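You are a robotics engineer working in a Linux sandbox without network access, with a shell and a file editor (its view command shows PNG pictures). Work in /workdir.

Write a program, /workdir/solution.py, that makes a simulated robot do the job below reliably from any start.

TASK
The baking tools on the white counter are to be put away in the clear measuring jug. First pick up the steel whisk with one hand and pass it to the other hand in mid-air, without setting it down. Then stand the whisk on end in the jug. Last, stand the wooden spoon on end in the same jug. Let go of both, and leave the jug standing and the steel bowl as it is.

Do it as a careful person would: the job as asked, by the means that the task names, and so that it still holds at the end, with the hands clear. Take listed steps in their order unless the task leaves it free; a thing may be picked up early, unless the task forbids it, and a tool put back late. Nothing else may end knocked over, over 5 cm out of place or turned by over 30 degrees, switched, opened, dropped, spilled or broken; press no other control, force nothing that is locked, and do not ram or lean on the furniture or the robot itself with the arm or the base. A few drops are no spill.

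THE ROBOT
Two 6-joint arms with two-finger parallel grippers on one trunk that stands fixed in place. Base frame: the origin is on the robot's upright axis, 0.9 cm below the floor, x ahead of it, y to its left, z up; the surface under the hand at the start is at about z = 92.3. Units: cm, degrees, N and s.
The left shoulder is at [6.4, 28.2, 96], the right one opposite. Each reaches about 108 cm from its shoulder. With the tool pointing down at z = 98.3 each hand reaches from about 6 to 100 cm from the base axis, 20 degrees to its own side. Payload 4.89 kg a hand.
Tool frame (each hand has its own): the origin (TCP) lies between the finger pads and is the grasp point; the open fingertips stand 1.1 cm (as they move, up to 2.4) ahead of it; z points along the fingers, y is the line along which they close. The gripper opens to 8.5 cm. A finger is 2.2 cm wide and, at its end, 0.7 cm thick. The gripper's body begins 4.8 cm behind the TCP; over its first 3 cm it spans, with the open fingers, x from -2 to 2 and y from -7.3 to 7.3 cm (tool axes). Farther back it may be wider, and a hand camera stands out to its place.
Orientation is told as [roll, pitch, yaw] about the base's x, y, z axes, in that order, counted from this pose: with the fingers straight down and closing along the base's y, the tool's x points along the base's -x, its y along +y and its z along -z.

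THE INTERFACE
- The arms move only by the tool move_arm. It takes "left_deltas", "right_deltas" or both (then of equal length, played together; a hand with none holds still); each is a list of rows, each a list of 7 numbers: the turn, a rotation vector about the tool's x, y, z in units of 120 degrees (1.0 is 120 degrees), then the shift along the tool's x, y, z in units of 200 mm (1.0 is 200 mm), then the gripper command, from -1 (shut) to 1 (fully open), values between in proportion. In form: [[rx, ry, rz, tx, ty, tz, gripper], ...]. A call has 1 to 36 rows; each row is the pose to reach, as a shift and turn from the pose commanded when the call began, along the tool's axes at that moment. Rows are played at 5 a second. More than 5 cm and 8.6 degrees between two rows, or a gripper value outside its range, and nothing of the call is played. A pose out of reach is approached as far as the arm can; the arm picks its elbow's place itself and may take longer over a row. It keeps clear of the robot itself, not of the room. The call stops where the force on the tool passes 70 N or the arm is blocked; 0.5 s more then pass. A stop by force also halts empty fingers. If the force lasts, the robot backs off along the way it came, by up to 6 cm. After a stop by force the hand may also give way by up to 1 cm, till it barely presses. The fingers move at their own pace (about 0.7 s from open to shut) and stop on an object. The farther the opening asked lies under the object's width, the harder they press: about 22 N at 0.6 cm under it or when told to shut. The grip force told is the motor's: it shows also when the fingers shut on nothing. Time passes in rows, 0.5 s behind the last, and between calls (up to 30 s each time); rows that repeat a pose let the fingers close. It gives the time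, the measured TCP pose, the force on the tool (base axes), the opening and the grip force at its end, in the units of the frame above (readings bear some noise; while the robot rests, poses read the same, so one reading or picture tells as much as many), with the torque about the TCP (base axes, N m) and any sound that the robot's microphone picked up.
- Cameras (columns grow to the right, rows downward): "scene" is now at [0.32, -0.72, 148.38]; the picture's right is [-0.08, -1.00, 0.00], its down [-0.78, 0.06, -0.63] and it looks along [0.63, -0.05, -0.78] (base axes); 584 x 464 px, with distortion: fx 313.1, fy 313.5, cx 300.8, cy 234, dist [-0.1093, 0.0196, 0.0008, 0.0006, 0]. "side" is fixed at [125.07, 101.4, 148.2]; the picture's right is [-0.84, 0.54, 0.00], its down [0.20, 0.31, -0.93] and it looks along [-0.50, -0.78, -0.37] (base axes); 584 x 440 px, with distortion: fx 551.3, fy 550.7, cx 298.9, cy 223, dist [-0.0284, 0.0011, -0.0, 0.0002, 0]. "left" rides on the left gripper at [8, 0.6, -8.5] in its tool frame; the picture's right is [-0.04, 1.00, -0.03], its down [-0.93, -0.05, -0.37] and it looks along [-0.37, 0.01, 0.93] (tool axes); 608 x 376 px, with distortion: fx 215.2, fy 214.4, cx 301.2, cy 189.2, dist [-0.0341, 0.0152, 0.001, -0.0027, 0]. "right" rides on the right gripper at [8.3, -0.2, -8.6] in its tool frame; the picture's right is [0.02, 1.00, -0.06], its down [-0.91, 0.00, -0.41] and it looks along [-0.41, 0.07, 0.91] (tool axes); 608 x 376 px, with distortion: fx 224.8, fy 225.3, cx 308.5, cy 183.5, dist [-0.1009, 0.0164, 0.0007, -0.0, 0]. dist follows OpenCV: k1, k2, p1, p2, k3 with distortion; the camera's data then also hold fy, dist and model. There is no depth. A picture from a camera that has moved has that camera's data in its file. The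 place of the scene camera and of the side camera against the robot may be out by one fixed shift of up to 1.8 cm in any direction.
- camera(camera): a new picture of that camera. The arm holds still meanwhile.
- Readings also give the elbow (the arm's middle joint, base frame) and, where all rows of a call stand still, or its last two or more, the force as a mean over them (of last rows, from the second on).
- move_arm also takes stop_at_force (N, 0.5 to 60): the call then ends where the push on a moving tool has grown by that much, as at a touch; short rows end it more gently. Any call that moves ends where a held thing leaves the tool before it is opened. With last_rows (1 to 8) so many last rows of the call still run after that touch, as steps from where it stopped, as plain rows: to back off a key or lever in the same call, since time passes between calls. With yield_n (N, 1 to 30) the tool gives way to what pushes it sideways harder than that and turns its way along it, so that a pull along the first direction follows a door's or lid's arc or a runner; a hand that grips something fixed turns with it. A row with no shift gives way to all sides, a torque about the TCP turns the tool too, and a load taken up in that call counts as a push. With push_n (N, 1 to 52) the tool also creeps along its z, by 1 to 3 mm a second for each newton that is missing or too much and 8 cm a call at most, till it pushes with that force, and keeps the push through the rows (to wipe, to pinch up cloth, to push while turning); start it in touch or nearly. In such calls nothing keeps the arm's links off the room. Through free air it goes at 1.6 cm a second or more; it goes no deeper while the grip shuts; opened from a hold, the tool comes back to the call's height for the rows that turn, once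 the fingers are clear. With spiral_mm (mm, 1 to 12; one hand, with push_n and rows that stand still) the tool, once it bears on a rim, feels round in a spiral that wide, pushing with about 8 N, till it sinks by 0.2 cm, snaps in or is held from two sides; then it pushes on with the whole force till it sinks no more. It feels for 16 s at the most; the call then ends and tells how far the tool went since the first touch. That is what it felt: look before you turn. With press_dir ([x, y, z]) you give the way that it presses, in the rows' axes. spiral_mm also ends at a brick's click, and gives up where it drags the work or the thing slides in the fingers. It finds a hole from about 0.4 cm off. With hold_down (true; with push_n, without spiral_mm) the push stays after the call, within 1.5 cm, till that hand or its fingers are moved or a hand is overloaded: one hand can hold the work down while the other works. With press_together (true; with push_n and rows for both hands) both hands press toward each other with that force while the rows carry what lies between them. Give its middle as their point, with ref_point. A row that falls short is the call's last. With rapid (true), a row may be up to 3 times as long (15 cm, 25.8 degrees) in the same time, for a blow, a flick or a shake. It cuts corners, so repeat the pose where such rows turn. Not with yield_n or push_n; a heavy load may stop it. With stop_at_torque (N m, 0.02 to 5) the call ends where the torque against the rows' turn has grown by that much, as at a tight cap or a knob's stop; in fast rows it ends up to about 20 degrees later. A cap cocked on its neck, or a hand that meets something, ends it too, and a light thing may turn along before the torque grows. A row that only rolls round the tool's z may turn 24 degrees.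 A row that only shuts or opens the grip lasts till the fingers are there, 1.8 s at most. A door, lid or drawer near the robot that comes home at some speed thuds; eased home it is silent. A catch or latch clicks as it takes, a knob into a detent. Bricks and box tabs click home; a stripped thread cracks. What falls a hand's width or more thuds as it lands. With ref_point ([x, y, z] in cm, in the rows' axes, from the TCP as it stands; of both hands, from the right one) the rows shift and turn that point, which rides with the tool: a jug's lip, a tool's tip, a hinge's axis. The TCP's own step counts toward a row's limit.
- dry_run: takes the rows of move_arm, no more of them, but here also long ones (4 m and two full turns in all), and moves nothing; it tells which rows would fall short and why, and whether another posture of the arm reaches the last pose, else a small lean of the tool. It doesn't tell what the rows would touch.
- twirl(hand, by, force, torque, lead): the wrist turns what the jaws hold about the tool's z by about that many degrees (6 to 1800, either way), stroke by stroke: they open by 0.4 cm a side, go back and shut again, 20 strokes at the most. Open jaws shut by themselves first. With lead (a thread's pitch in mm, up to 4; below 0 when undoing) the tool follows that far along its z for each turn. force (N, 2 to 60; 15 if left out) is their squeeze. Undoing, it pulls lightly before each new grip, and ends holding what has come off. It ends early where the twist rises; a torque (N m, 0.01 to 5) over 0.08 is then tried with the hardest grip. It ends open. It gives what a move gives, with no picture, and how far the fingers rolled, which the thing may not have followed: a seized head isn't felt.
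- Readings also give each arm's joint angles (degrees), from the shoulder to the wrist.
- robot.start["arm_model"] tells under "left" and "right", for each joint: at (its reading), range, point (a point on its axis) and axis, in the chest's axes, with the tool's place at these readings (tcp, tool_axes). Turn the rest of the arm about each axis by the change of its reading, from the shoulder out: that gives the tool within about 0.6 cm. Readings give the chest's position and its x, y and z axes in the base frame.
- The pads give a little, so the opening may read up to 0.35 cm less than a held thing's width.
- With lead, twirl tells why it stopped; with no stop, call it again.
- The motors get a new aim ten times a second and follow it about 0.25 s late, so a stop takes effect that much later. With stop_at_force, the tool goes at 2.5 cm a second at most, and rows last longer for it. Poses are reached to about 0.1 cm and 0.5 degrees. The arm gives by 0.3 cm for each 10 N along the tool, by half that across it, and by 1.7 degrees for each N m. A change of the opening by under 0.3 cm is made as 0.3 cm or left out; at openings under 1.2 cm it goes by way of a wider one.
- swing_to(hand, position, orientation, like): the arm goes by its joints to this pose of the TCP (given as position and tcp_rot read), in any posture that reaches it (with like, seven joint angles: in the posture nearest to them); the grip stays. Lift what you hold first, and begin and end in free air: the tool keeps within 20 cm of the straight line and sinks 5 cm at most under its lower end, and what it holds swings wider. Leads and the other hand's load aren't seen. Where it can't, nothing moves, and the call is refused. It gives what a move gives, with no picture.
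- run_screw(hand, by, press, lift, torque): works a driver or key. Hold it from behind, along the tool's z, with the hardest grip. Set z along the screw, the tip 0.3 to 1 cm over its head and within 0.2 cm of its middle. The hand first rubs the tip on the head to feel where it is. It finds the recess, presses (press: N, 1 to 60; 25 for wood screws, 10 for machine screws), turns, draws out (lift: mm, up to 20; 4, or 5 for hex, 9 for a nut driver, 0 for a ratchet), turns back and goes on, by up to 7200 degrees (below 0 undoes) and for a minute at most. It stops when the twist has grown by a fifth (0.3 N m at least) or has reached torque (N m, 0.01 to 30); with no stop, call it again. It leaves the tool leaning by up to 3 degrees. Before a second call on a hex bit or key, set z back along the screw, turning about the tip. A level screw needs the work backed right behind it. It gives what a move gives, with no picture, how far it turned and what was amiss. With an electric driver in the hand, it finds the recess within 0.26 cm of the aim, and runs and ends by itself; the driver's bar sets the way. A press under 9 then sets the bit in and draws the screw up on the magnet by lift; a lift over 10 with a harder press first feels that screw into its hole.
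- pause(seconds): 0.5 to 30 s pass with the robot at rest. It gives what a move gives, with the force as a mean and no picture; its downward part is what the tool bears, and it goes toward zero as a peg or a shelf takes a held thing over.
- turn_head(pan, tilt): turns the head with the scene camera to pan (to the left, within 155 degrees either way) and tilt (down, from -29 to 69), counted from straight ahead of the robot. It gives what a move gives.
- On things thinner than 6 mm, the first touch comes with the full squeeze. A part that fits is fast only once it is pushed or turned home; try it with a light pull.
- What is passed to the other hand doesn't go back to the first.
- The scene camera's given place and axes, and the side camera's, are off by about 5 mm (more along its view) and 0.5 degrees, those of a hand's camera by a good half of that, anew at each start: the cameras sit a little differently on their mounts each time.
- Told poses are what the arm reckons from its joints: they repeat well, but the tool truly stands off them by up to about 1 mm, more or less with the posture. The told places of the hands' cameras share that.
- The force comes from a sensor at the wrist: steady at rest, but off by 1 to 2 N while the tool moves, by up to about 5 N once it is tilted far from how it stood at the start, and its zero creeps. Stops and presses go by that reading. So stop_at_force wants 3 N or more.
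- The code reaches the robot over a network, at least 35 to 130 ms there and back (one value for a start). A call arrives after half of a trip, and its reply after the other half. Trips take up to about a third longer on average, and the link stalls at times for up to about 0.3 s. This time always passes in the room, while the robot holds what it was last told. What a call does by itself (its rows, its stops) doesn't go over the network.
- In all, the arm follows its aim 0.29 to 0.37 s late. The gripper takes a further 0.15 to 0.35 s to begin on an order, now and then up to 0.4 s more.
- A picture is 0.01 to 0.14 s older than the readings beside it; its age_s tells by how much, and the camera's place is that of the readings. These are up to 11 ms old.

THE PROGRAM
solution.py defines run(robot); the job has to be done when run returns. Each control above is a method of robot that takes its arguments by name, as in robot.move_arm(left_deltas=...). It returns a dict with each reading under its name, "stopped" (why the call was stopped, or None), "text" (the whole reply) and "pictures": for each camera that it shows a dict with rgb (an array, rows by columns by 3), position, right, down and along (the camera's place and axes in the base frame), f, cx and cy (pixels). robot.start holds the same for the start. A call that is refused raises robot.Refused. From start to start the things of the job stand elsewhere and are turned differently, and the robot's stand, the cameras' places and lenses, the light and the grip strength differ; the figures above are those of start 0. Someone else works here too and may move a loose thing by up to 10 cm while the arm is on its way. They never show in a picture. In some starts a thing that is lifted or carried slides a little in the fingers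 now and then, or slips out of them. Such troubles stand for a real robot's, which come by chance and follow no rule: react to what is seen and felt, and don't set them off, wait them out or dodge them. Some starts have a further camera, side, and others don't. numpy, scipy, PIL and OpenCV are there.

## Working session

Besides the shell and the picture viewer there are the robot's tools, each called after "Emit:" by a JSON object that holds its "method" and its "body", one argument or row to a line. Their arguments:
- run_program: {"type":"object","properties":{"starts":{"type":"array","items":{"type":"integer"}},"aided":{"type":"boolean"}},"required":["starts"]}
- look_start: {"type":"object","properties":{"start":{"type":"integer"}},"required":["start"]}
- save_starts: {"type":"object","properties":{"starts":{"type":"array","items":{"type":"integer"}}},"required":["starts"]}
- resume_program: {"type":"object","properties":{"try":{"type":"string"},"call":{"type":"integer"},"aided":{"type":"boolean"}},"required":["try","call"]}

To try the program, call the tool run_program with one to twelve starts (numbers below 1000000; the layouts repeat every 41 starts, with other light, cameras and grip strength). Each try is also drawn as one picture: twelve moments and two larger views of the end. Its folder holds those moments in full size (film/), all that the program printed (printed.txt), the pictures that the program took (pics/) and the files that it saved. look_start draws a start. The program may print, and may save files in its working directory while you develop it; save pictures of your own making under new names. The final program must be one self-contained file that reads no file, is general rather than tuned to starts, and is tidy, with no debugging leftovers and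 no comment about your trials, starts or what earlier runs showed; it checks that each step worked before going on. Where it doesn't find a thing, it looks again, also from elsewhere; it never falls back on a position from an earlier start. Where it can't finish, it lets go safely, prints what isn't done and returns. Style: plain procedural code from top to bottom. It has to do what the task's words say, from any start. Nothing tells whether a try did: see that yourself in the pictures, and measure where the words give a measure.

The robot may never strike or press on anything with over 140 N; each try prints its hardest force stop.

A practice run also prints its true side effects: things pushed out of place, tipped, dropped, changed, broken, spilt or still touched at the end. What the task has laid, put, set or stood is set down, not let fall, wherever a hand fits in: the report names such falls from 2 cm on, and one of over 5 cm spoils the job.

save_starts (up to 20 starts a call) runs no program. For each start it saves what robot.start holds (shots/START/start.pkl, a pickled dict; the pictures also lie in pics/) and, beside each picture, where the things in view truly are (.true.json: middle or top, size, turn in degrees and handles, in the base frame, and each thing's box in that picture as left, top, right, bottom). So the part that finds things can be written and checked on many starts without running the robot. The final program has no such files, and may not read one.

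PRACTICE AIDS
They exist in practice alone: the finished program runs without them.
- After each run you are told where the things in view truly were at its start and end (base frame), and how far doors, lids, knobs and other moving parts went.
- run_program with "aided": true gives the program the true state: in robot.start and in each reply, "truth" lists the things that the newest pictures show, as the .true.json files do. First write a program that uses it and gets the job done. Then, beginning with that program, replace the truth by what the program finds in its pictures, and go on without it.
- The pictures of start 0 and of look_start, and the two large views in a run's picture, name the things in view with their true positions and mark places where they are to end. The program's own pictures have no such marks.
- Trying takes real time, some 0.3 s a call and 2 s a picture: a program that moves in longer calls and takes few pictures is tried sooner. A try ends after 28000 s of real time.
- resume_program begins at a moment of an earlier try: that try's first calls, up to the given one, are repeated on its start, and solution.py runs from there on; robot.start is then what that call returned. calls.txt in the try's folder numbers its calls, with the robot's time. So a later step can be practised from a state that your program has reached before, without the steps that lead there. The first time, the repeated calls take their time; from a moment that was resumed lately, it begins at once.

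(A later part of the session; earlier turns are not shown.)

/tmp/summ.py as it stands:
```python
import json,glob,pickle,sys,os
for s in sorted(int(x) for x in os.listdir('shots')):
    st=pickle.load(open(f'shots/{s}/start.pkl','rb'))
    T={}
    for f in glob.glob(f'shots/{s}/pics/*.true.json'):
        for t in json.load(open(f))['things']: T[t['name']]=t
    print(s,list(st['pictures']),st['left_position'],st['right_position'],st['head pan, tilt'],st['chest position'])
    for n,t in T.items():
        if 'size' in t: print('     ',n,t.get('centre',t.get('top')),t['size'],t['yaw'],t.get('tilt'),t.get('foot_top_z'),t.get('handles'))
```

```bash
cd /workdir; python3 /tmp/summ.py | tail -n +191; mkdir -p dev; cat > dev/mont.py <<'E'
import sys,cv2,numpy as np
def mont(ims,cols,labels=None,scale=1):
    ims=[cv2.resize(i,None,fx=scale,fy=scale,interpolation=cv2.INTER_AREA if scale<1 else cv2.INTER_CUBIC) for i in ims]
    h=max(i.shape[0] for i in ims);w=max(i.shape[1] for i in ims)
    rows=(len(ims)+cols-1)//cols
    M=np.zeros((rows*h,cols*w,3),np.uint8)
    for k,i in enumerate(ims):
        if i.ndim==2:i=cv2.cvtColor(i,cv2.COLOR_GRAY2BGR)
        i=i.copy()
        if labels: cv2.putText(i,str(labels[k]),(4,16),0,0.55,(0,255,255),2)
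        M[k//cols*h:k//cols*h+i.shape[0],k%cols*w:k%cols*w+i.shape[1]]=i
    return M
if __name__=='__main__':
    out,cols,scale=sys.argv[1],int(sys.argv[2]),float(sys.argv[3])
    fs=sys.argv[4:]
    cv2.imwrite(out,mont([cv2.imread(f) for f in fs],cols,[f.split('/')[-3]+'/'+f.split('/')[-1][:-4] if f.count('/')>1 else f for f in fs],scale))
E
python3 - <<'E'
import sys;sys.path.insert(0,'dev')
from mont import *
import pickle
for k,(a,b) in enumerate([(0,12),(12,24),(24,40)]):
    ims=[pickle.load(open(f'shots/{s}/start.pkl','rb'))['pictures']['scene']['rgb'][0:320,60:520,::-1] for s in range(a,b)]
    cv2.imwrite(f'/tmp/m{k}.png',mont(ims,4,list(range(a,b))))
E
```

```text
34 ['scene', 'right', 'left', 'side'] [51.76, 21.49, 121.57] [42.61, -20.87, 123.93] [0.8, 31.6] [-0.01, 0.0, 95.99]
      whisk [74.2, 5.7, 93.4] [28.9, 5.6, 5.3] 155.0 0 [90.7, 96.0] [[81.5, 2.5, 92.1]]
      jug [79.3, 27.8, 91.1] [7.2, 7.2] -158.0 None None None
      wooden spoon [80.7, -24.7, 91.5] [29.9, 4.8, 1.6] 47.0 0 [90.7, 92.3] [[76.5, -29.0, 91.3]]
      measuring jug [77.9, 27.2, 98.0] [17.3, 12.0, 14.5] -158.0 0 [90.7, 105.2] [[70.4, 24.3, 98.7]]
35 ['scene', 'right', 'left', 'side'] [45.82, 12.35, 120.87] [50.35, -24.64, 122.17] [-14.0, 39.6] [-0.01, -0.0, 96.0]
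      whisk [58.1, -12.1, 93.4] [28.9, 5.6, 5.3] -139.0 0 [90.8, 96.1] [[64.0, -6.7, 92.2]]
      jug [85.7, 22.4, 91.2] [7.2, 7.2] -39.0 None None None
      wooden spoon [76.7, -22.0, 91.5] [29.9, 4.8, 1.6] -128.0 0 [90.8, 92.3] [[80.4, -17.3, 91.4]]
36 ['scene', 'right', 'left', 'side'] [35.18, 16.31, 127.71] [37.17, -11.17, 125.77] [-6.5, 49.9] [-0.01, -0.01, 96.0]
      whisk [58.1, -8.0, 95.0] [28.9, 5.6, 5.3] 125.0 0 [92.3, 97.6] [[62.8, -14.5, 93.7]]
      jug [86.1, 29.5, 92.7] [7.2, 7.2] -152.0 None None None
      wooden spoon [88.1, -12.5, 93.1] [29.9, 4.8, 1.6] 93.0 0 [92.3, 93.9] [[88.3, -18.4, 93.0]]
37 ['scene', 'right', 'left', 'side'] [52.39, 19.84, 120.55] [58.54, -25.03, 116.76] [5.7, 38.4] [-0.01, -0.01, 96.0]
      whisk [63.6, 6.7, 94.7] [28.9, 5.6, 5.3] 53.0 0 [92.0, 97.4] [[59.0, 0.2, 93.5]]
      jug [94.1, 14.2, 92.4] [7.2, 7.2] 73.0 None None None
      wooden spoon [66.0, -16.5, 92.8] [29.9, 4.8, 1.6] -132.0 0 [92.0, 93.6] [[70.0, -12.1, 92.7]]
      steel mixing bowl [98.4, -28.2, 98.3] [26.0, 25.6, 12.5] -8.0 0 [92.0, 104.5] None
38 ['scene', 'right', 'left', 'side'] [53.42, 29.49, 120.17] [45.25, -14.25, 119.64] [10.2, 29.9] [-0.02, 0.01, 95.99]
      whisk [70.0, 11.5, 94.6] [28.9, 5.6, 5.3] -145.0 0 [91.9, 97.2] [[76.4, 16.3, 93.3]]
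      jug [95.9, 20.4, 92.3] [7.2, 7.2] -51.0 None None None
      wooden spoon [80.0, -10.2, 92.7] [29.9, 4.8, 1.6] -118.0 0 [91.9, 93.5] [[82.8, -5.0, 92.6]]
39 ['scene', 'right', 'left', 'side'] [43.85, 18.01, 123.94] [51.57, -21.93, 116.23] [0.8, 37.6] [-0.01, 0.0, 96.02]
      whisk [75.8, 0.4, 94.7] [28.9, 5.6, 5.3] -106.0 0 [92.0, 97.3] [[77.9, 8.2, 93.4]]
      jug [91.4, 24.0, 92.4] [7.2, 7.2] -28.0 None None None
      wooden spoon [86.1, -25.9, 92.8] [29.9, 4.8, 1.6] -132.0 0 [92.0, 93.6] [[90.1, -21.5, 92.7]]
      candy-striped tree ornament [60.6, -32.5, 101.6] [6.7, 6.7, 19.2] -32.0 0 [92.0, 111.2] None
40 ['scene', 'right', 'left', 'side'] [37.65, 9.41, 123.93] [54.48, -39.65, 121.75] [-3.9, 38.9] [0.0, 0.0, 96.01]
      whisk [56.3, -11.6, 93.8] [28.9, 5.6, 5.3] 25.0 0 [91.1, 96.4] [[49.2, -15.2, 92.5]]
      jug [85.4, 7.6, 91.5] [7.2, 7.2] 6.0 None None None
      wooden spoon [61.2, -28.2, 91.9] [29.9, 4.8, 1.6] -162.0 0 [91.1, 92.7] [[66.8, -26.4, 91.8]]
      lid [77.2, -13.3, 100.7] [4.0, 4.0, 1.8] 36.0 0 [99.8, 101.6] None
      spice jar [77.2, -13.3, 96.2] [4.4, 4.4, 10.1] 36.0 0 [91.1, 101.3] None
```

View /tmp/m0.png

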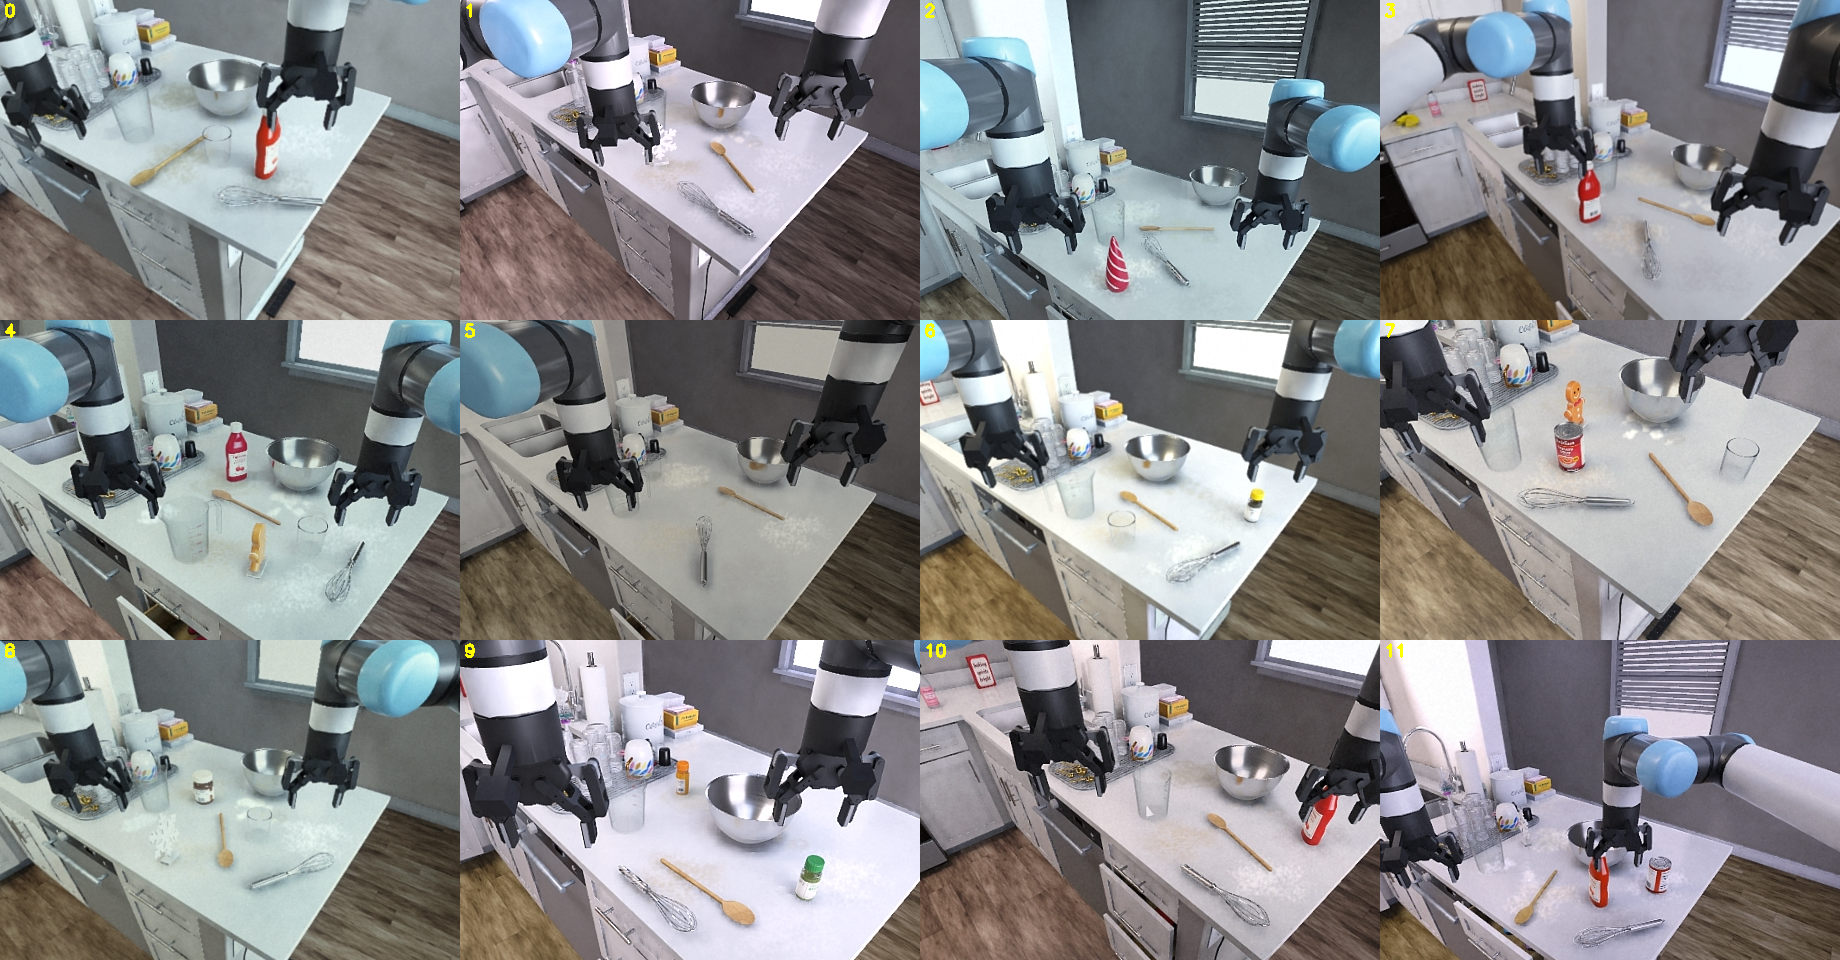

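View /tmp/m1.png

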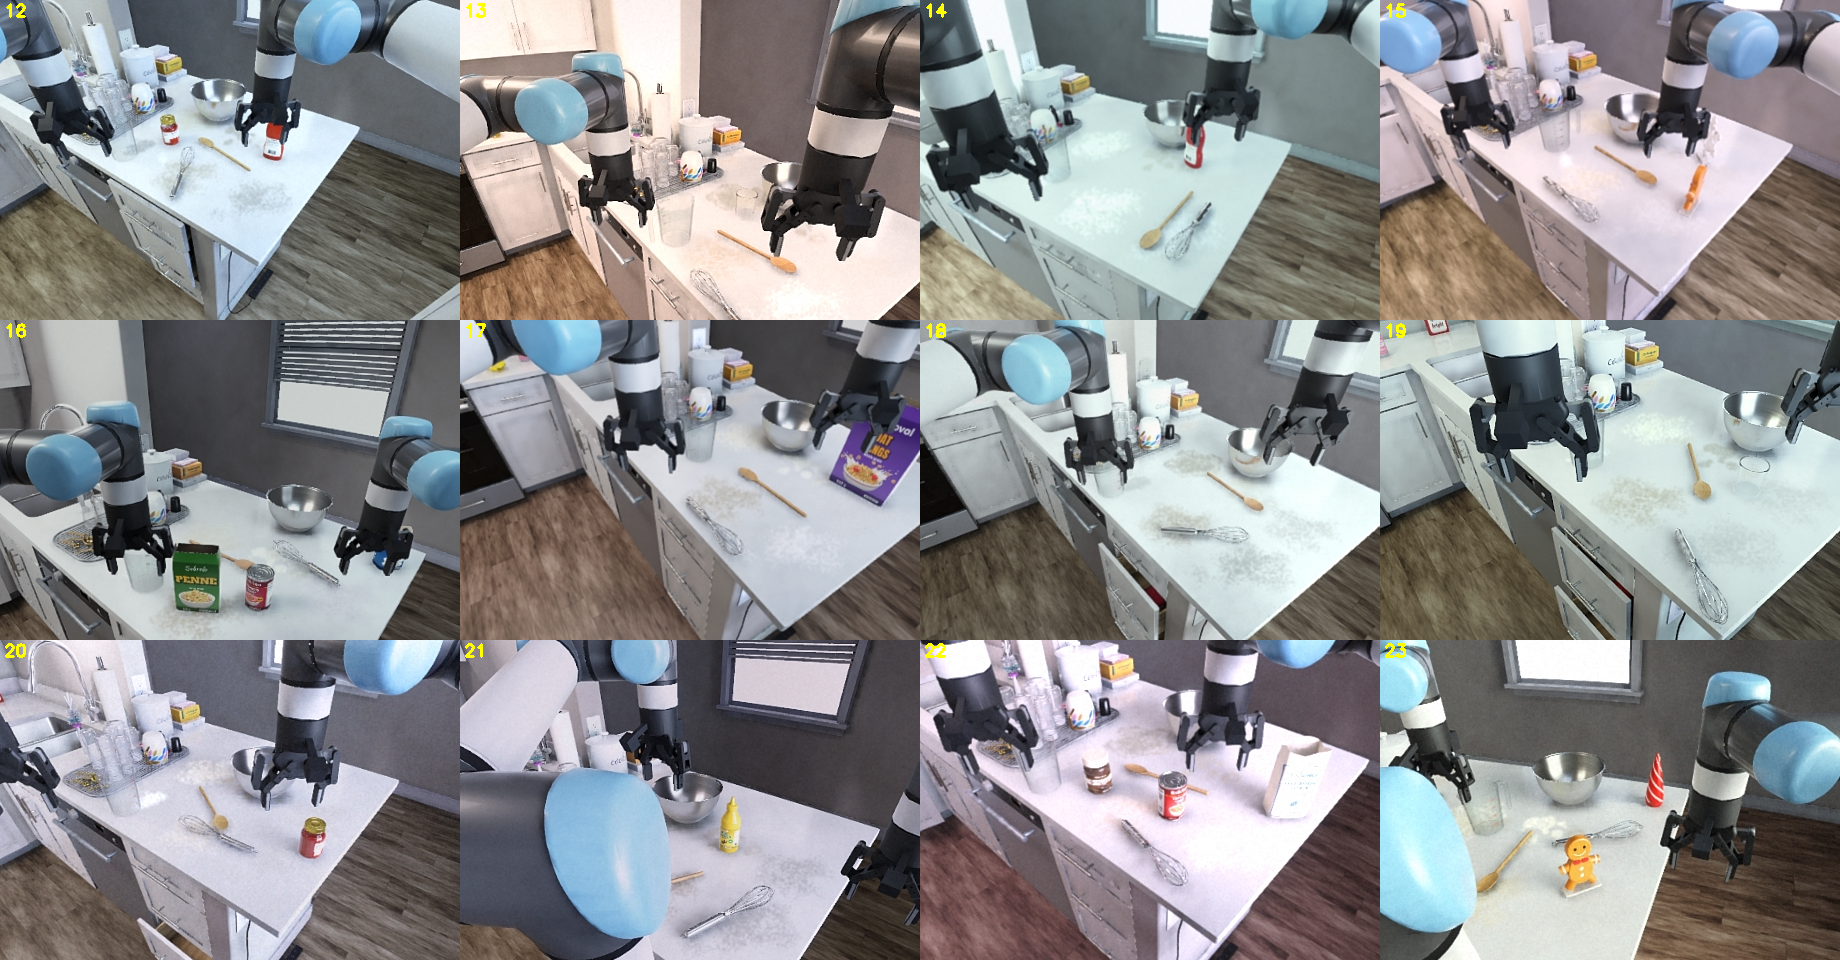

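View /tmp/m2.png

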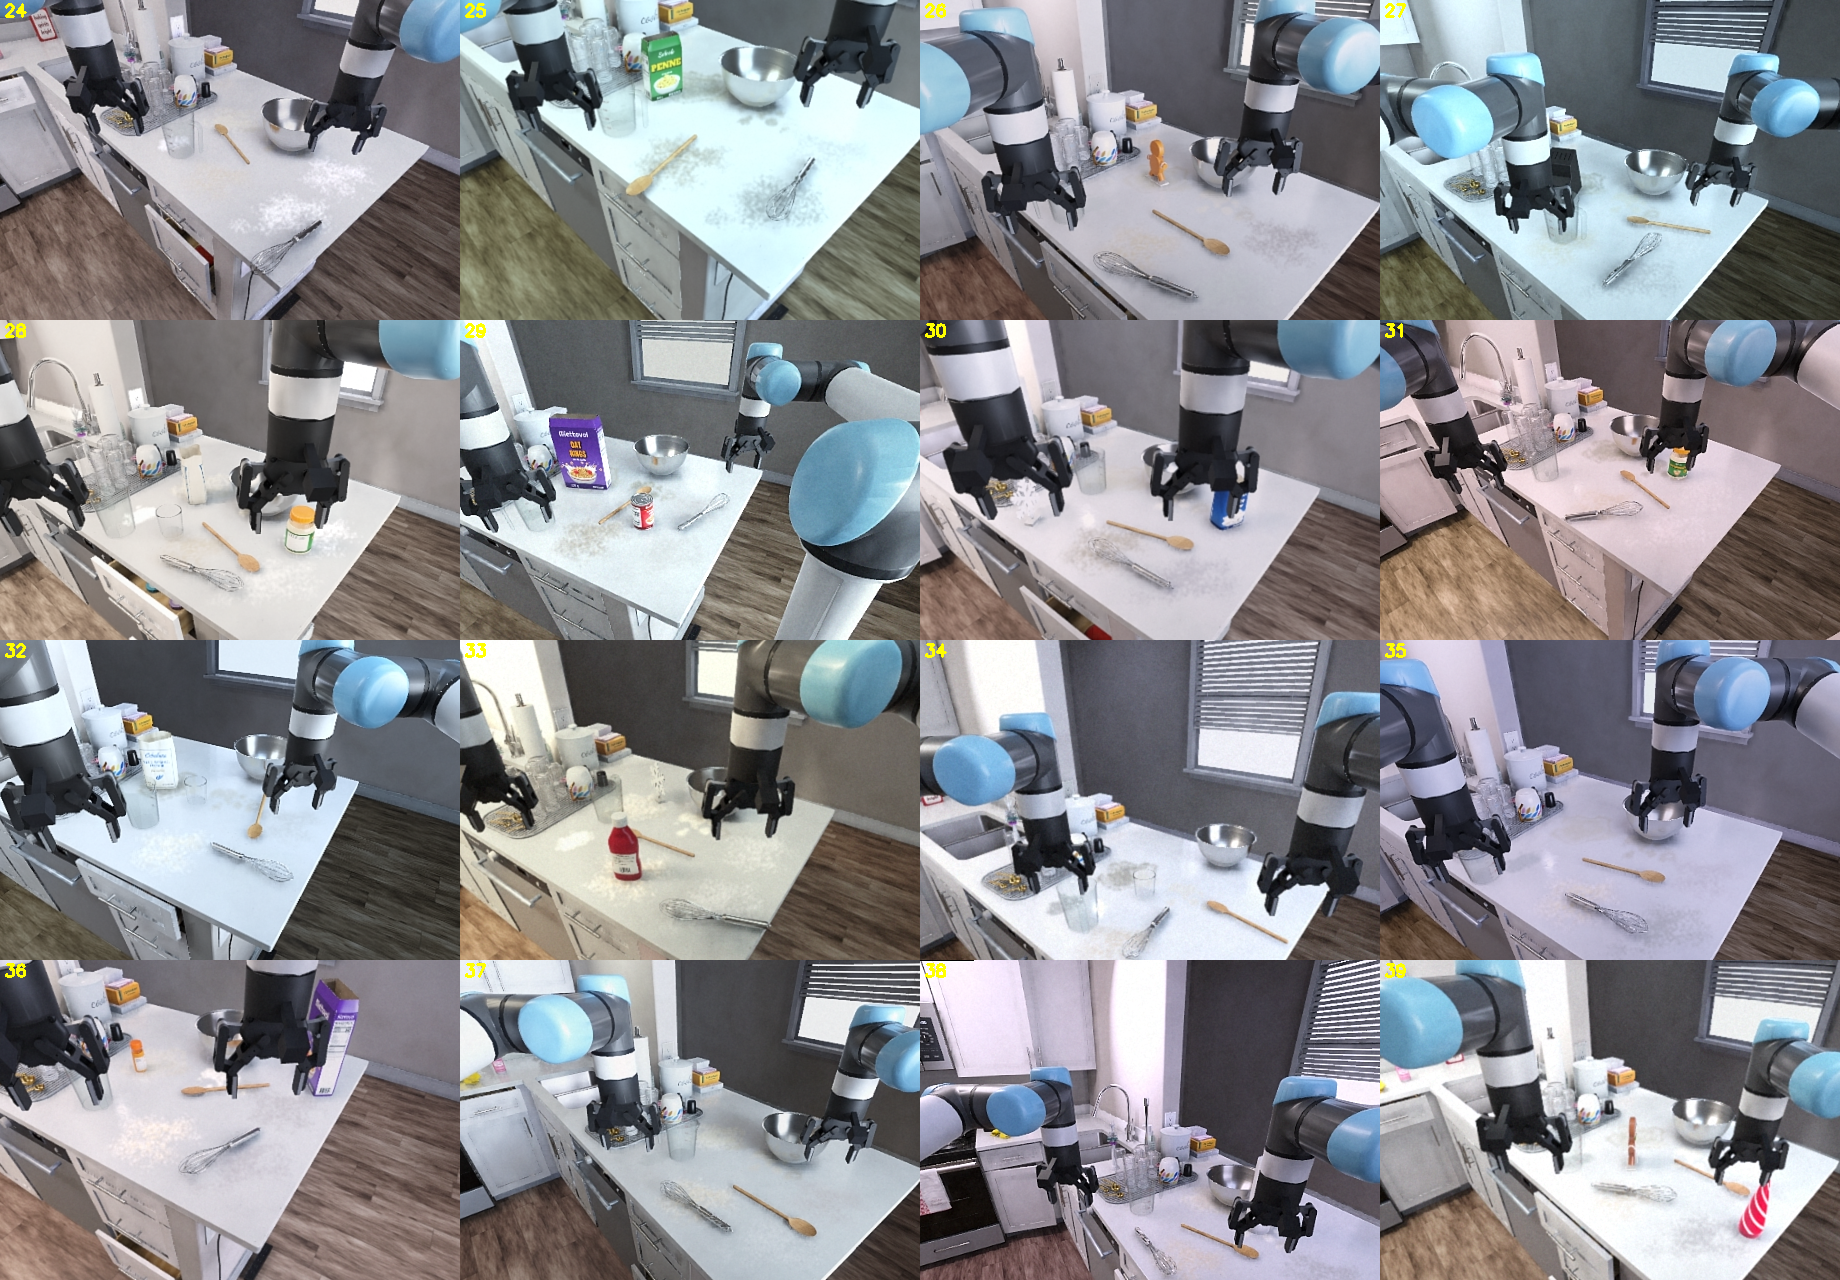

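```bash
cd /workdir; cat > dev/base.py <<'E'
import cv2
import numpy as np
from scipy import ndimage
from scipy.optimize import minimize
from scipy.spatial.transform import Rotation

UP = np.array([0.0, 0.0, 1.0])
FINGERS_DOWN = np.diag([-1.0, 1.0, -1.0])
SIDE = {"left": 1.0, "right": -1.0}
OTHER = {"left": "right", "right": "left"}
OPEN = 8.5

# The arms (cm): foot of the left one, link lengths, sideways offsets.
ARM_FOOT = np.array([6.0, 42.0, 96.0])
UPPER_ARM, FOREARM, WRIST_LINK, HAND_LENGTH = 42.5, 39.2, 10.0, 24.2
WRIST_OFFSET = 13.4


def unit(v):
    v = np.asarray(v, float)
    return v / np.linalg.norm(v, axis=-1, keepdims=True)


def turn(axis, degrees):
    return Rotation.from_rotvec(unit(axis) * np.radians(degrees)).as_matrix()


def heading(degrees):
    a = np.radians(degrees)
    return np.stack([np.cos(a), np.sin(a), np.zeros_like(a)], -1)


def frame(z, x):
    z = unit(z)
    x = unit(x - np.dot(x, z) * z)
    return np.column_stack([x, np.cross(z, x), z])


def joints_for(hand, p, R):
    """Joint angles (elbow up) for a tool pose, or None where it is out of reach."""
    m = np.array([1.0, SIDE[hand], 1.0])
    x, z = R[:, 0] * m, R[:, 2] * m
    w = p * m - HAND_LENGTH * z - ARM_FOOT
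    r = np.hypot(w[0], w[1])
    if r < WRIST_OFFSET + 5:
        return None
    h = np.arctan2(w[1], w[0]) + np.arcsin(WRIST_OFFSET / r)
    out, across = np.array([np.cos(h), np.sin(h), 0]), np.array([-np.sin(h), np.cos(h), 0])
    q5 = np.arccos(np.clip(-z @ across, -1, 1))
    pitch = np.arctan2(-z @ out, -z[2])
    link = np.cos(pitch) * out - np.sin(pitch) * UP
    a, b = (w - WRIST_LINK * link) @ out, (w - WRIST_LINK * link)[2]
    c = (a * a + b * b - UPPER_ARM ** 2 - FOREARM ** 2) / (2 * UPPER_ARM * FOREARM)
    if abs(c) > 1:
        return None
    q3 = np.arccos(c)
    q2 = np.arctan2(a, b) - np.arctan2(FOREARM * np.sin(q3), UPPER_ARM + FOREARM * c)
    q6 = np.arctan2(x @ np.cross(z, link), -x @ link)
    return np.degrees([-h, q2, q3, q2 + q3 - pitch, q5, q6])


def arm_at(hand, q):
    """Tool pose and the corners of the arm for these joint angles."""
    h, q2, q3, q4, q5, q6 = np.radians(q) * [-1, 1, 1, 1, 1, 1]
    out, across = np.array([np.cos(h), np.sin(h), 0]), np.array([-np.sin(h), np.cos(h), 0])
    pitch = q2 + q3 - q4
    link = np.cos(pitch) * out - np.sin(pitch) * UP
    z = -np.cos(q5) * across - np.sin(q5) * (np.sin(pitch) * out + np.cos(pitch) * UP)
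    x = -np.cos(q6) * link + np.sin(q6) * np.cross(z, link)
    elbow = ARM_FOOT + UPPER_ARM * (np.sin(q2) * out + np.cos(q2) * UP)
    w1 = elbow + FOREARM * (np.sin(q2 + q3) * out + np.cos(q2 + q3) * UP)
    w2 = w1 - WRIST_OFFSET * across
    w3 = w2 + WRIST_LINK * link
    m = np.array([1.0, SIDE[hand], 1.0])
    corners = np.array([ARM_FOOT - WRIST_OFFSET * across, elbow - WRIST_OFFSET * across, elbow, w1, w2, w3]) * m
    return (w3 + HAND_LENGTH * z) * m, frame(z * m, x * m), corners


def pose_in(reply, hand):
    R = Rotation.from_euler("xyz", reply[hand + "_tcp_rot"], degrees=True).as_matrix() @ FINGERS_DOWN
    return np.array(reply[hand + "_position"], float), R
E
cat > /tmp/t.py <<'E'
import sys,pickle;sys.path.insert(0,'dev')
from base import *
np.set_printoptions(precision=2,suppress=True,linewidth=160)
rng=np.random.default_rng(0)
for s in [0,21,23,29]:
    st=pickle.load(open(f'shots/{s}/start.pkl','rb'))
    print(s,st['chest axes'],st['pictures']['scene']['position'],st['pictures']['scene']['f'],st['pictures']['scene']['rgb'].shape)
    for h in SIDE:
        p,R=pose_in(st,h);print(joints_for(h,p,R),st[h+'_joint angles'])
        am=st['arm_model'][h]
        dq=rng.uniform(-40,40,7);dq[2]=0
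        P=np.array(am['tcp']);A=np.array(am['tool_axes']).T
        for j in range(6,-1,-1):
            if j==2: continue
            T=turn(am['axis'][j],dq[j]);P=T@(P-am['point'][j])+am['point'][j];A=T@A
        q=np.delete(np.array(am['at'])+dq,2)
        p,R,_=arm_at(h,q);print('   ',p-P-[0,0,96],np.abs(R-A).max(),joints_for(h,p,R)-q)
for s in range(41):
    st=pickle.load(open(f'shots/{s}/start.pkl','rb'))
    o=[]
    for h in SIDE:
        p,R=pose_in(st,h);c=st['pictures'][h]
        o+=[R.T@(c['position']-p),R.T@c['along'],c['f'],c['rgb'].shape[:2]]
    c=st['pictures']['scene']
    if s%3==0: print(s,*o,c['position'],c['f'],c['rgb'].shape[:2])
E
python3 /tmp/t.py
cat dev/base.py > solution.py; cat >> solution.py <<'E'

import pickle, time
S = {}
LOG = []

def play(robot, paths, **kw):
    n = max(len(v) for v in paths.values())
    for a in range(0, n, 36):
        args = {}
        for hand, path in paths.items():
            p0, R0 = pose_in(S["r"], hand)
            rows = []
            for i in range(a, min(n, a + 36)):
                p, R = path[min(i, len(path) - 1)]
                rows.append([*np.degrees(Rotation.from_matrix(R0.T @ R).as_rotvec()) / 120, *(R0.T @ (p - p0)) / 20, S[hand] / OPEN * 2 - 1])
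            args[hand + "_deltas"] = [[float(v) for v in r] for r in rows]
        S["r"] = robot.move_arm(**args, **kw)
        if S["r"]["stopped"]:
            print("stopped", S["r"]["stopped"])
            break
    return S["r"]

def line(hand, p, R, step=3.5, deg=6.0):
    p0, R0 = pose_in(S["r"], hand)
    v = Rotation.from_matrix(R0.T @ R).as_rotvec()
    n = int(max(1, np.ceil(np.linalg.norm(p - p0) / step), np.ceil(np.degrees(np.linalg.norm(v)) / deg)))
    return [(p0 + (p - p0) * t, R0 @ Rotation.from_rotvec(v * t).as_matrix()) for t in np.arange(1, n + 1) / n]

def snap(robot, cam, tag):
    t=time.time()
    r = robot.camera(camera=cam)
    print(tag, cam, list(r.keys()) if not LOG else '', time.time()-t, r.get("time_s"))
    LOG.append((tag, cam, r))

def run(robot):
    S.update(r=robot.start, left=OPEN, right=OPEN)
    T = {t["name"]: t for t in robot.start["truth"]} if isinstance(robot.start["truth"], list) else {t["name"]: t for t in robot.start["truth"]["things"]}
    def go(**k):
        t=time.time()
        r = play(robot, {h: line(h, np.array(v[0], float), v[1]) for h, v in k.items()})
        for h, v in k.items():
            p, R = pose_in(r, h)
            print(h, "err", np.round(p - v[0], 2), np.round(np.degrees(Rotation.from_matrix(R.T @ v[1]).magnitude()), 2), np.round(joints_for(h, p, R), 1), r[h + "_joint angles"], r[h+"_ft_force"], list(r["pictures"]), r["time_s"], time.time()-t)
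    X = np.array([-1.0, 0, 0])
    go(left=([58, 22, 138], frame([0.35, -0.15, -1], X)), right=([58, -22, 138], frame([0.25, 0.15, -1], X)))
    for c in ("scene", "left", "right", "side"):
        snap(robot, c, "survey")
    J = np.array(T["jug"]["top"])
    W = np.array(T["whisk"]["centre"]); d = heading(T["whisk"]["yaw"])
    go(left=(J + [-12, 0, 40], frame([0.6, 0, -1], X)), right=([58, -22, 130], frame(-UP, d)))
    snap(robot, "left", "jug1")
    go(left=(J + [-6, 0, 28], frame([0.6, 0, -1], X)), right=(W - 5 * d + [0, 0, 24], frame(-UP, d)))
    snap(robot, "left", "jug2"); snap(robot, "right", "whisk1"); snap(robot, "side", "x")
    go(left=(J + [-18, 10, 22], frame([1.3, -0.6, -1], X)), right=(W - 5 * d + [-2, 0, 10], frame(-UP, d)))
    snap(robot, "left", "jug3"); snap(robot, "right", "whisk2")
    P = np.array(T["wooden spoon"]["centre"]); e = heading(T["wooden spoon"]["yaw"])
    go(left=(P - 4 * e + [0, 0, 25], frame(-UP, e)), right=([55, -30, 125], frame(-UP, d)))
    snap(robot, "left", "spoon1")
    go(left=(P + 2 * e + [0, 0, 10], frame(-UP, e)))
    snap(robot, "left", "spoon2")
    go(left=([58, 14, 128], frame(-UP, X)), right=([58, -18, 130], frame([0, 1, -0.6], X)))
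    snap(robot, "right", "hand"); snap(robot, "scene", "hand"); snap(robot, "side", "hand")
    print(S["r"]["text"])
    pickle.dump(LOG, open("log.pkl", "wb"))
E
```

```text
0 [[1.0, 0.0, 0.0], [0.0, 1.0, 0.0], [0.0, 0.0, 1.0]] [  0.32  -0.72 148.38] 313.1 (464, 584, 3)
[-1.49 -0.5  88.21 87.81 90.   -1.49] [-1.5, -0.5, 0.0, 88.2, 87.8, 90.0, -1.5]
Traceback (most recent call last):
  File "/tmp/t.py", line 17, in <module>
    p,R,_=arm_at(h,q);print('   ',p-P-[0,0,96],np.abs(R-A).max(),joints_for(h,p,R)-q)
                                                                 ~~~~~~~~~~~~~~~~~^~
TypeError: unsupported operand type(s) for -: 'NoneType' and 'float'
```

Emit:
{"method": "run_program", "body": {
  "starts": [0],
  "aided": true
}}

```text
start 0: the program crashed; ended at 14 s after 15 calls; force stops 0; side effects: none; picture: runs/004_start0/film.png
truly, at the start (base frame, cm): whisk middle [55.2, -13.7, 95.0], turned 83.0 degrees; jug top [90.2, 23.9, 92.7], turned -9.0 degrees; wooden spoon middle [75.8, 12.3, 93.1], turned 137.0 degrees; tomato ketchup bottle flip lid middle [68.3, -14.5, 112.4], turned to -0.0 degrees (shut 0.0, open 150.0); tomato ketchup bottle middle [68.3, -14.5, 102.1], turned -33.0 degrees; measuring jug middle [91.6, 23.7, 99.6], turned -9.0 degrees; tumbler middle [74.6, -1.5, 96.9], turned 32.0 degrees
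truly, at the end (base frame, cm): whisk middle [55.2, -13.7, 95.0], turned 83.0 degrees; jug top [90.2, 23.9, 92.7], turned -9.0 degrees; wooden spoon middle [75.8, 12.3, 93.1], turned 137.0 degrees; tomato ketchup bottle flip lid middle [68.3, -14.5, 112.4], turned to -0.0 degrees (shut 0.0, open 150.0); tumbler middle [74.6, -1.5, 96.9], turned 32.0 degrees; measuring jug middle [91.6, 23.7, 99.6], turned -9.0 degrees; tomato ketchup bottle middle [68.3, -14.5, 102.1], turned -33.0 degrees; steel mixing bowl middle [104.9, -5.3, 98.6], turned -28.0 degrees; top peninsula drawer middle [84.5, 11.9, 78.0], slid to 0.0 (shut 0.0, open 38.0)
truly, parts that move: tomato ketchup bottle flip lid turns from 0 (shut) to 150 (open) degrees: -0 at the start, -0 to -0 on the way, -0 at the end; top peninsula drawer slides from 0 (shut) to 380 (open) mm: 0 at the start, 0 to 0 on the way, 0 at the end; dishwasher start button slides from 0 (shut) to 2 (open) mm: -0 at the start, -0 to -0 on the way, -0 at the end
0, 53.3, 65.0, 89.9, 104.3] [0.4, 0.0, -0.1] [] 6.7 3.902811050415039
jug1 left  0.7217895984649658 None
left err [-0.02  0.08  0.04] 0.12 [  4.   26.7  59.7 117.3  91.9   3.4] [3.9, 26.7, 0.0, 59.7, 117.3, 91.9, 3.4] [0.7, -2.5, 1.1] [] 8.3 1.5071511268615723
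right err [-0.04 -0.01 -0.01] 0.2 [ 11.3   4.4  78.5  82.9  90.  108.5] [11.3, 4.4, 0.0, 78.6, 83.0, 90.0, 108.4] [0.5, -0.2, 0.3] [] 8.3 1.5077004432678223
jug2 left  0.906425952911377 None
whisk1 right  0.49870967864990234 None
x side  0.6537699699401855 None
left err [-0.1  -0.15  0.07] 0.31 [-16.1   5.5 110.2 162.9  57.8  12.3] [-16.1, 5.5, 0.0, 110.1, 162.8, 57.8, 12.3] [2.3, -4.1, 0.9] [] 10.5 1.9542872905731201
right err [ 0.09  0.03 -0.01] 0.41 [ 11.7   3.2 100.5 103.7  89.9 108.3] [11.6, 3.1, 0.0, 100.5, 103.7, 89.9, 108.3] [0.1, -0.1, 0.2] [] 10.5 1.9548025131225586
jug3 left  0.7723348140716553 None
whisk2 right  0.5497004985809326 None
Traceback (most recent call last):
  File "solution.py", line 138, in run
    go(left=(P - 4 * e + [0, 0, 25], frame(-UP, e)), right=([55, -30, 125], frame(-UP, d)))
    ~~^^^^^^^^^^^^^^^^^^^^^^^^^^^^^^^^^^^^^^^^^^^^^^^^^^^^^^^^^^^^^^^^^^^^^^^^^^^^^^^^^^^^^
  File "solution.py", line 124, in go
    print(h, "err", np.round(p - v[0], 2), np.round(np.degrees(Rotation.from_matrix(R.T @ v[1]).magnitude()), 2), np.round(joints_for(h, p, R), 1), r[h + "_joint angles"], r[h+"_ft_force"], list(r["pictures"]), r["time_s"], time.time()-t)
                                                                                                                  ~~~~~~~~^^^^^^^^^^^^^^^^^^^^^^^^
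TypeError: unsupported operand type(s) for *: 'NoneType' and 'float'
```

```bash
cd /workdir; sed -i 's/,joints_for(h,p,R)-q)/,joints_for(h,p,R),q)/' /tmp/t.py; python3 /tmp/t.py; ls runs/004_start0 runs/004_start0/pics; head -c 1500 runs/004_start0/printed.txt; cat runs/004_start0/calls.txt | cut -c1-200; python3 dev/mont.py /tmp/a.png 3 1 runs/004_start0/pics/*.png
```

```text
0 [[1.0, 0.0, 0.0], [0.0, 1.0, 0.0], [0.0, 0.0, 1.0]] [  0.32  -0.72 148.38] 313.1 (464, 584, 3)
[-1.49 -0.5  88.21 87.81 90.   -1.49] [-1.5, -0.5, 0.0, 88.2, 87.8, 90.0, -1.5]
    [-0.01 -0.01 -0.  ] 0.00015776243385816346 None [  9.48 -18.9   49.5  112.82 123.01   7.06]
[17.94 -4.35 83.32 79.07 90.03 18.04] [17.9, -4.3, 0.0, 83.3, 79.0, 90.0, 18.1]
    [0. 0. 0.] 6.06635504652453e-05 [ 36.29  -0.84 108.56  39.24 118.58 -19.26] [ 36.29  -0.84 108.56  39.24 118.58 -19.26]
21 [[1.0, 0.0003, 0.0], [-0.0003, 1.0, 0.0], [0.0, 0.0, 1.0]] [ -0.85   6.69 150.41] 310.6 (464, 584, 3)
[-36.36 -11.25  85.99  74.65  90.06 -36.36] [-36.4, -11.3, 0.0, 86.0, 74.7, 90.0, -36.4]
    [0.01 0.   0.  ] 0.0001254731737169168 [-18.   -37.22  89.35  58.68  83.82 -74.12] [-18.   -37.22  89.35  58.68  83.82 -74.12]
[37.59 17.7  68.53 86.22 90.   37.59] [37.6, 17.7, 0.0, 68.6, 86.2, 90.0, 37.6]
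    [0.01 0.   0.  ] 7.448054044079111e-05 [  7.53  31.32  77.78  76.9  129.78  76.04] [  7.53  31.32  77.78  76.9  129.78  76.04]
23 [[1.0, -0.0005, 0.0], [0.0005, 1.0, 0.0], [0.0, 0.0, 1.0]] [  0.76   3.72 150.1 ] 338.2 (464, 584, 3)
[-41.01 -10.31  92.97  82.66  90.   -41.01] [-41.0, -10.3, 0.0, 93.0, 82.6, 90.0, -41.0]
    [ 0.   -0.   -0.01] 0.00013686159705850187 [-26.19   1.73  84.08  53.43 107.74 -39.  ] [-26.19   1.73  84.08  53.43 107.74 -39.  ]
[37.22 17.16 70.18 87.35 90.   37.22] [37.2, 17.2, 0.0, 70.2, 87.4, 90.0, 37.3]
    [ 0.   -0.01  0.  ] 0.00012043764883090669 [ 22.06  16.06 104.88  75.99  95.72  23.01] [ 22.06  16.06 104.88  75.99  95.72  23.01]
29 [[1.0, -0.0002, 0.0], [0.0002, 1.0, 0.0], [0.0, 0.0, 1.0]] [  0.88  -3.25 150.01] 262.5 (464, 584, 3)
[23.31  1.55 77.84 79.43 89.91 23.31] [23.3, 1.6, 0.0, 77.8, 79.4, 89.9, 23.3]
    [ 0.01 -0.    0.01] 0.00010900669586655365 [ 30.86 -11.38 108.99  57.55  99.79 -10.  ] [ 30.86 -11.38 108.99  57.55  99.79 -10.  ]
[-19.07   7.42  79.81  87.23  90.   -19.07] [-19.1, 7.4, 0.0, 79.8, 87.2, 90.0, -19.0]
    [ 0.01 -0.    0.  ] 8.258421129438143e-05 [  7.55  30.38 109.94  51.92  76.88 -47.03] [  7.55  30.38 109.94  51.92  76.88 -47.03]
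0 [ 7.99  0.51 -8.45] [-0.37  0.01  0.93] 215.2 (376, 608) [ 8.43 -0.13 -8.71] [-0.41  0.07  0.91] 224.8 (376, 608) [  0.32  -0.72 148.38] 313.1 (464, 584)
3 [ 8.   -0.57 -8.07] [-0.45 -0.03  0.89] 228.2 (376, 608) [ 7.62  0.31 -8.14] [-0.47 -0.03  0.88] 220.4 (376, 608) [  1.25   2.55 150.28] 281.5 (464, 584)
6 [ 7.58  0.28 -8.31] [-0.41  0.03  0.91] 193.5 (376, 608) [ 7.97  0.06 -8.27] [-0.45 -0.05  0.89] 256.0 (376, 608) [  1.42  -0.3  150.  ] 290.4 (464, 584)
9 [ 7.86 -0.37 -8.03] [-0.4  -0.01  0.92] 208.6 (376, 608) [ 8.18  0.45 -8.03] [-0.43  0.01  0.9 ] 217.7 (376, 608) [  1.53   0.02 150.2 ] 355.9 (464, 584)
12 [ 7.68 -0.25 -8.26] [-0.44  0.04  0.89] 227.1 (376, 608) [ 8.34 -0.43 -8.14] [-0.45 -0.04  0.89] 277.4 (376, 608) [  0.27  -0.95 148.36] 243.6 (464, 584)
15 [ 7.57  0.29 -8.01] [-0.4  -0.04  0.92] 259.1 (376, 608) [ 7.7  -0.42 -8.46] [-0.37 -0.02  0.93] 256.1 (376, 608) [  0.78  -0.81 149.02] 277.9 (464, 584)
18 [ 8.17  0.53 -8.36] [-0.47 -0.05  0.88] 232.3 (376, 608) [ 8.27 -0.52 -8.68] [-0.44  0.04  0.9 ] 234.0 (376, 608) [  0.63   0.2  148.77] 268.0 (464, 584)
21 [ 8.06 -0.04 -8.48] [-0.39 -0.03  0.92] 257.9 (376, 608) [ 8.27 -0.35 -8.66] [-0.5   0.01  0.87] 224.5 (376, 608) [ -0.85   6.69 150.41] 310.6 (464, 584)
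24 [ 7.87  0.17 -8.59] [-0.41  0.01  0.91] 248.6 (376, 608) [ 8.31 -0.4  -8.48] [-0.41 -0.05  0.91] 233.0 (376, 608) [  0.38   1.01 148.51] 262.9 (464, 584)
27 [ 8.45  0.37 -8.63] [-0.45 -0.06  0.89] 222.2 (376, 608) [ 8.24  0.11 -8.51] [-0.42 -0.06  0.9 ] 195.6 (376, 608) [  1.76   0.34 150.7 ] 285.1 (464, 584)
30 [ 7.52  0.37 -7.95] [-0.5   0.01  0.87] 279.2 (376, 608) [ 8.13 -0.52 -8.2 ] [-0.49  0.05  0.87] 244.6 (376, 608) [  1.34  -0.73 149.91] 301.6 (464, 584)
33 [ 7.54 -0.59 -8.55] [-0.38 -0.06  0.92] 237.2 (376, 608) [ 8.23  0.56 -8.15] [-0.41  0.06  0.91] 243.1 (376, 608) [  1.37  -0.98 149.99] 298.1 (464, 584)
36 [ 7.94 -0.6  -8.36] [-0.44  0.01  0.9 ] 198.3 (376, 608) [ 7.91  0.57 -8.32] [-0.5   0.06  0.86] 225.5 (376, 608) [  0.44  -1.02 148.58] 306.0 (464, 584)
39 [ 8.35  0.17 -8.47] [-0.4   0.04  0.92] 202.6 (376, 608) [ 8.57  0.08 -8.51] [-0.44 -0.03  0.9 ] 199.4 (376, 608) [  1.76   0.15 150.66] 296.2 (464, 584)
runs/004_start0:
calls.txt
film
film.png
pics
printed.txt
solution.py

runs/004_start0/pics:
000_left.json
000_left.png
000_right.json
000_right.png
000_scene.json
000_scene.png
000_side.json
000_side.png
002_scene.json
002_scene.png
003_left.json
003_left.png
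004_right.json
004_right.png
005_side.json
005_side.png
007_left.json
007_left.png
010_left.json
010_left.png
011_right.json
011_right.png
012_side.json
012_side.png
014_left.json
014_left.png
015_right.json
015_right.png
left err [-0.01 -0.03 -0.04] 0.17 [ 4.2  1.8 59.6 81.1 83.4  6.7] [4.2, 1.9, 0.0, 59.6, 81.1, 83.4, 6.7] [0.9, -1.5, 0.0] [] 2.2 2.2651774883270264
right err [-0.05  0.01  0.02] 0.17 [ 3.9  5.5 53.  72.9 82.7  5.7] [3.9, 5.6, 0.0, 52.9, 72.8, 82.8, 5.8] [-0.1, 1.0, 0.2] [] 2.2 2.2659409046173096
survey scene ['stopped', 'text', 'taken', 'truth', 'pictures'] 0.7788524627685547 None
survey left  0.6528339385986328 None
survey right  0.6442861557006836 None
survey side  0.8167786598205566 None
left err [0.   0.03 0.02] 0.31 [  4.4  20.9  50.4 102.5  92.1   3.7] [4.4, 21.0, 0.0, 50.3, 102.4, 92.1, 3.8] [0.4, -2.6, 0.8] [] 6.7 3.9023115634918213
right err [ 0.07  0.02 -0.03] 0.22 [  7.1  11.7  53.4  65.1  89.9 104.3] [7.1, 11.7, 0.0, 53.3, 65.0, 89.9, 104.3] [0.4, 0.0, -0.1] [] 6.7 3.902811050415039
jug1 left  0.7217895984649658 None
left err [-0.02  0.08  0.04] 0.12 [  4.   26.7  59.7 117.3  91.9   3.4] [3.9, 26.7, 0.0, 59.7, 117.3, 91.9, 3.4] [0.7, -2.5, 1.1] [] 8.3 1.5071511268615723
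right err [-0.04 -0.01 -0.01] 0.2 [ 11.3   4.4  78.5  82.9  90.  108.5] [11.3, 4.4, 0.0, 78.6, 83.0, 90.0, 108.4] [0.5, -0.2, 0.3] [] 8.3 1.5077004432678223
jug2 left  0.906425952911377 None
whisk1 right  0.49870967864990234 None
x side  0.6537699699401855 None
left err [-0.1  -0.15  0.07] 0.31 [-16.1   5.5 110.2 162.9  57.8  12.3] [-16.1, 5.5, 0.0, 110.1, 162.8, 57.8, 12.3] [2.3, -4.1, 0.9] [] 10.5 1.9542872905731201
right err [ 0.09  0.03 -0.01] 0.41 [ 11.7   3.2 100.5 103.7  89.9 108.3] [11.6, 31 2.2 s move_arm
2 2.2 s camera
3 2.3 s camera
4 2.4 s camera
5 2.5 s camera
6 6.7 s move_arm
7 6.7 s camera
8 8.3 s move_arm
9 8.4 s camera
10 8.5 s camera
11 8.6 s camera
12 10.5 s move_arm
13 10.6 s camera
14 10.7 s camera
15 14.2 s move_arm
```

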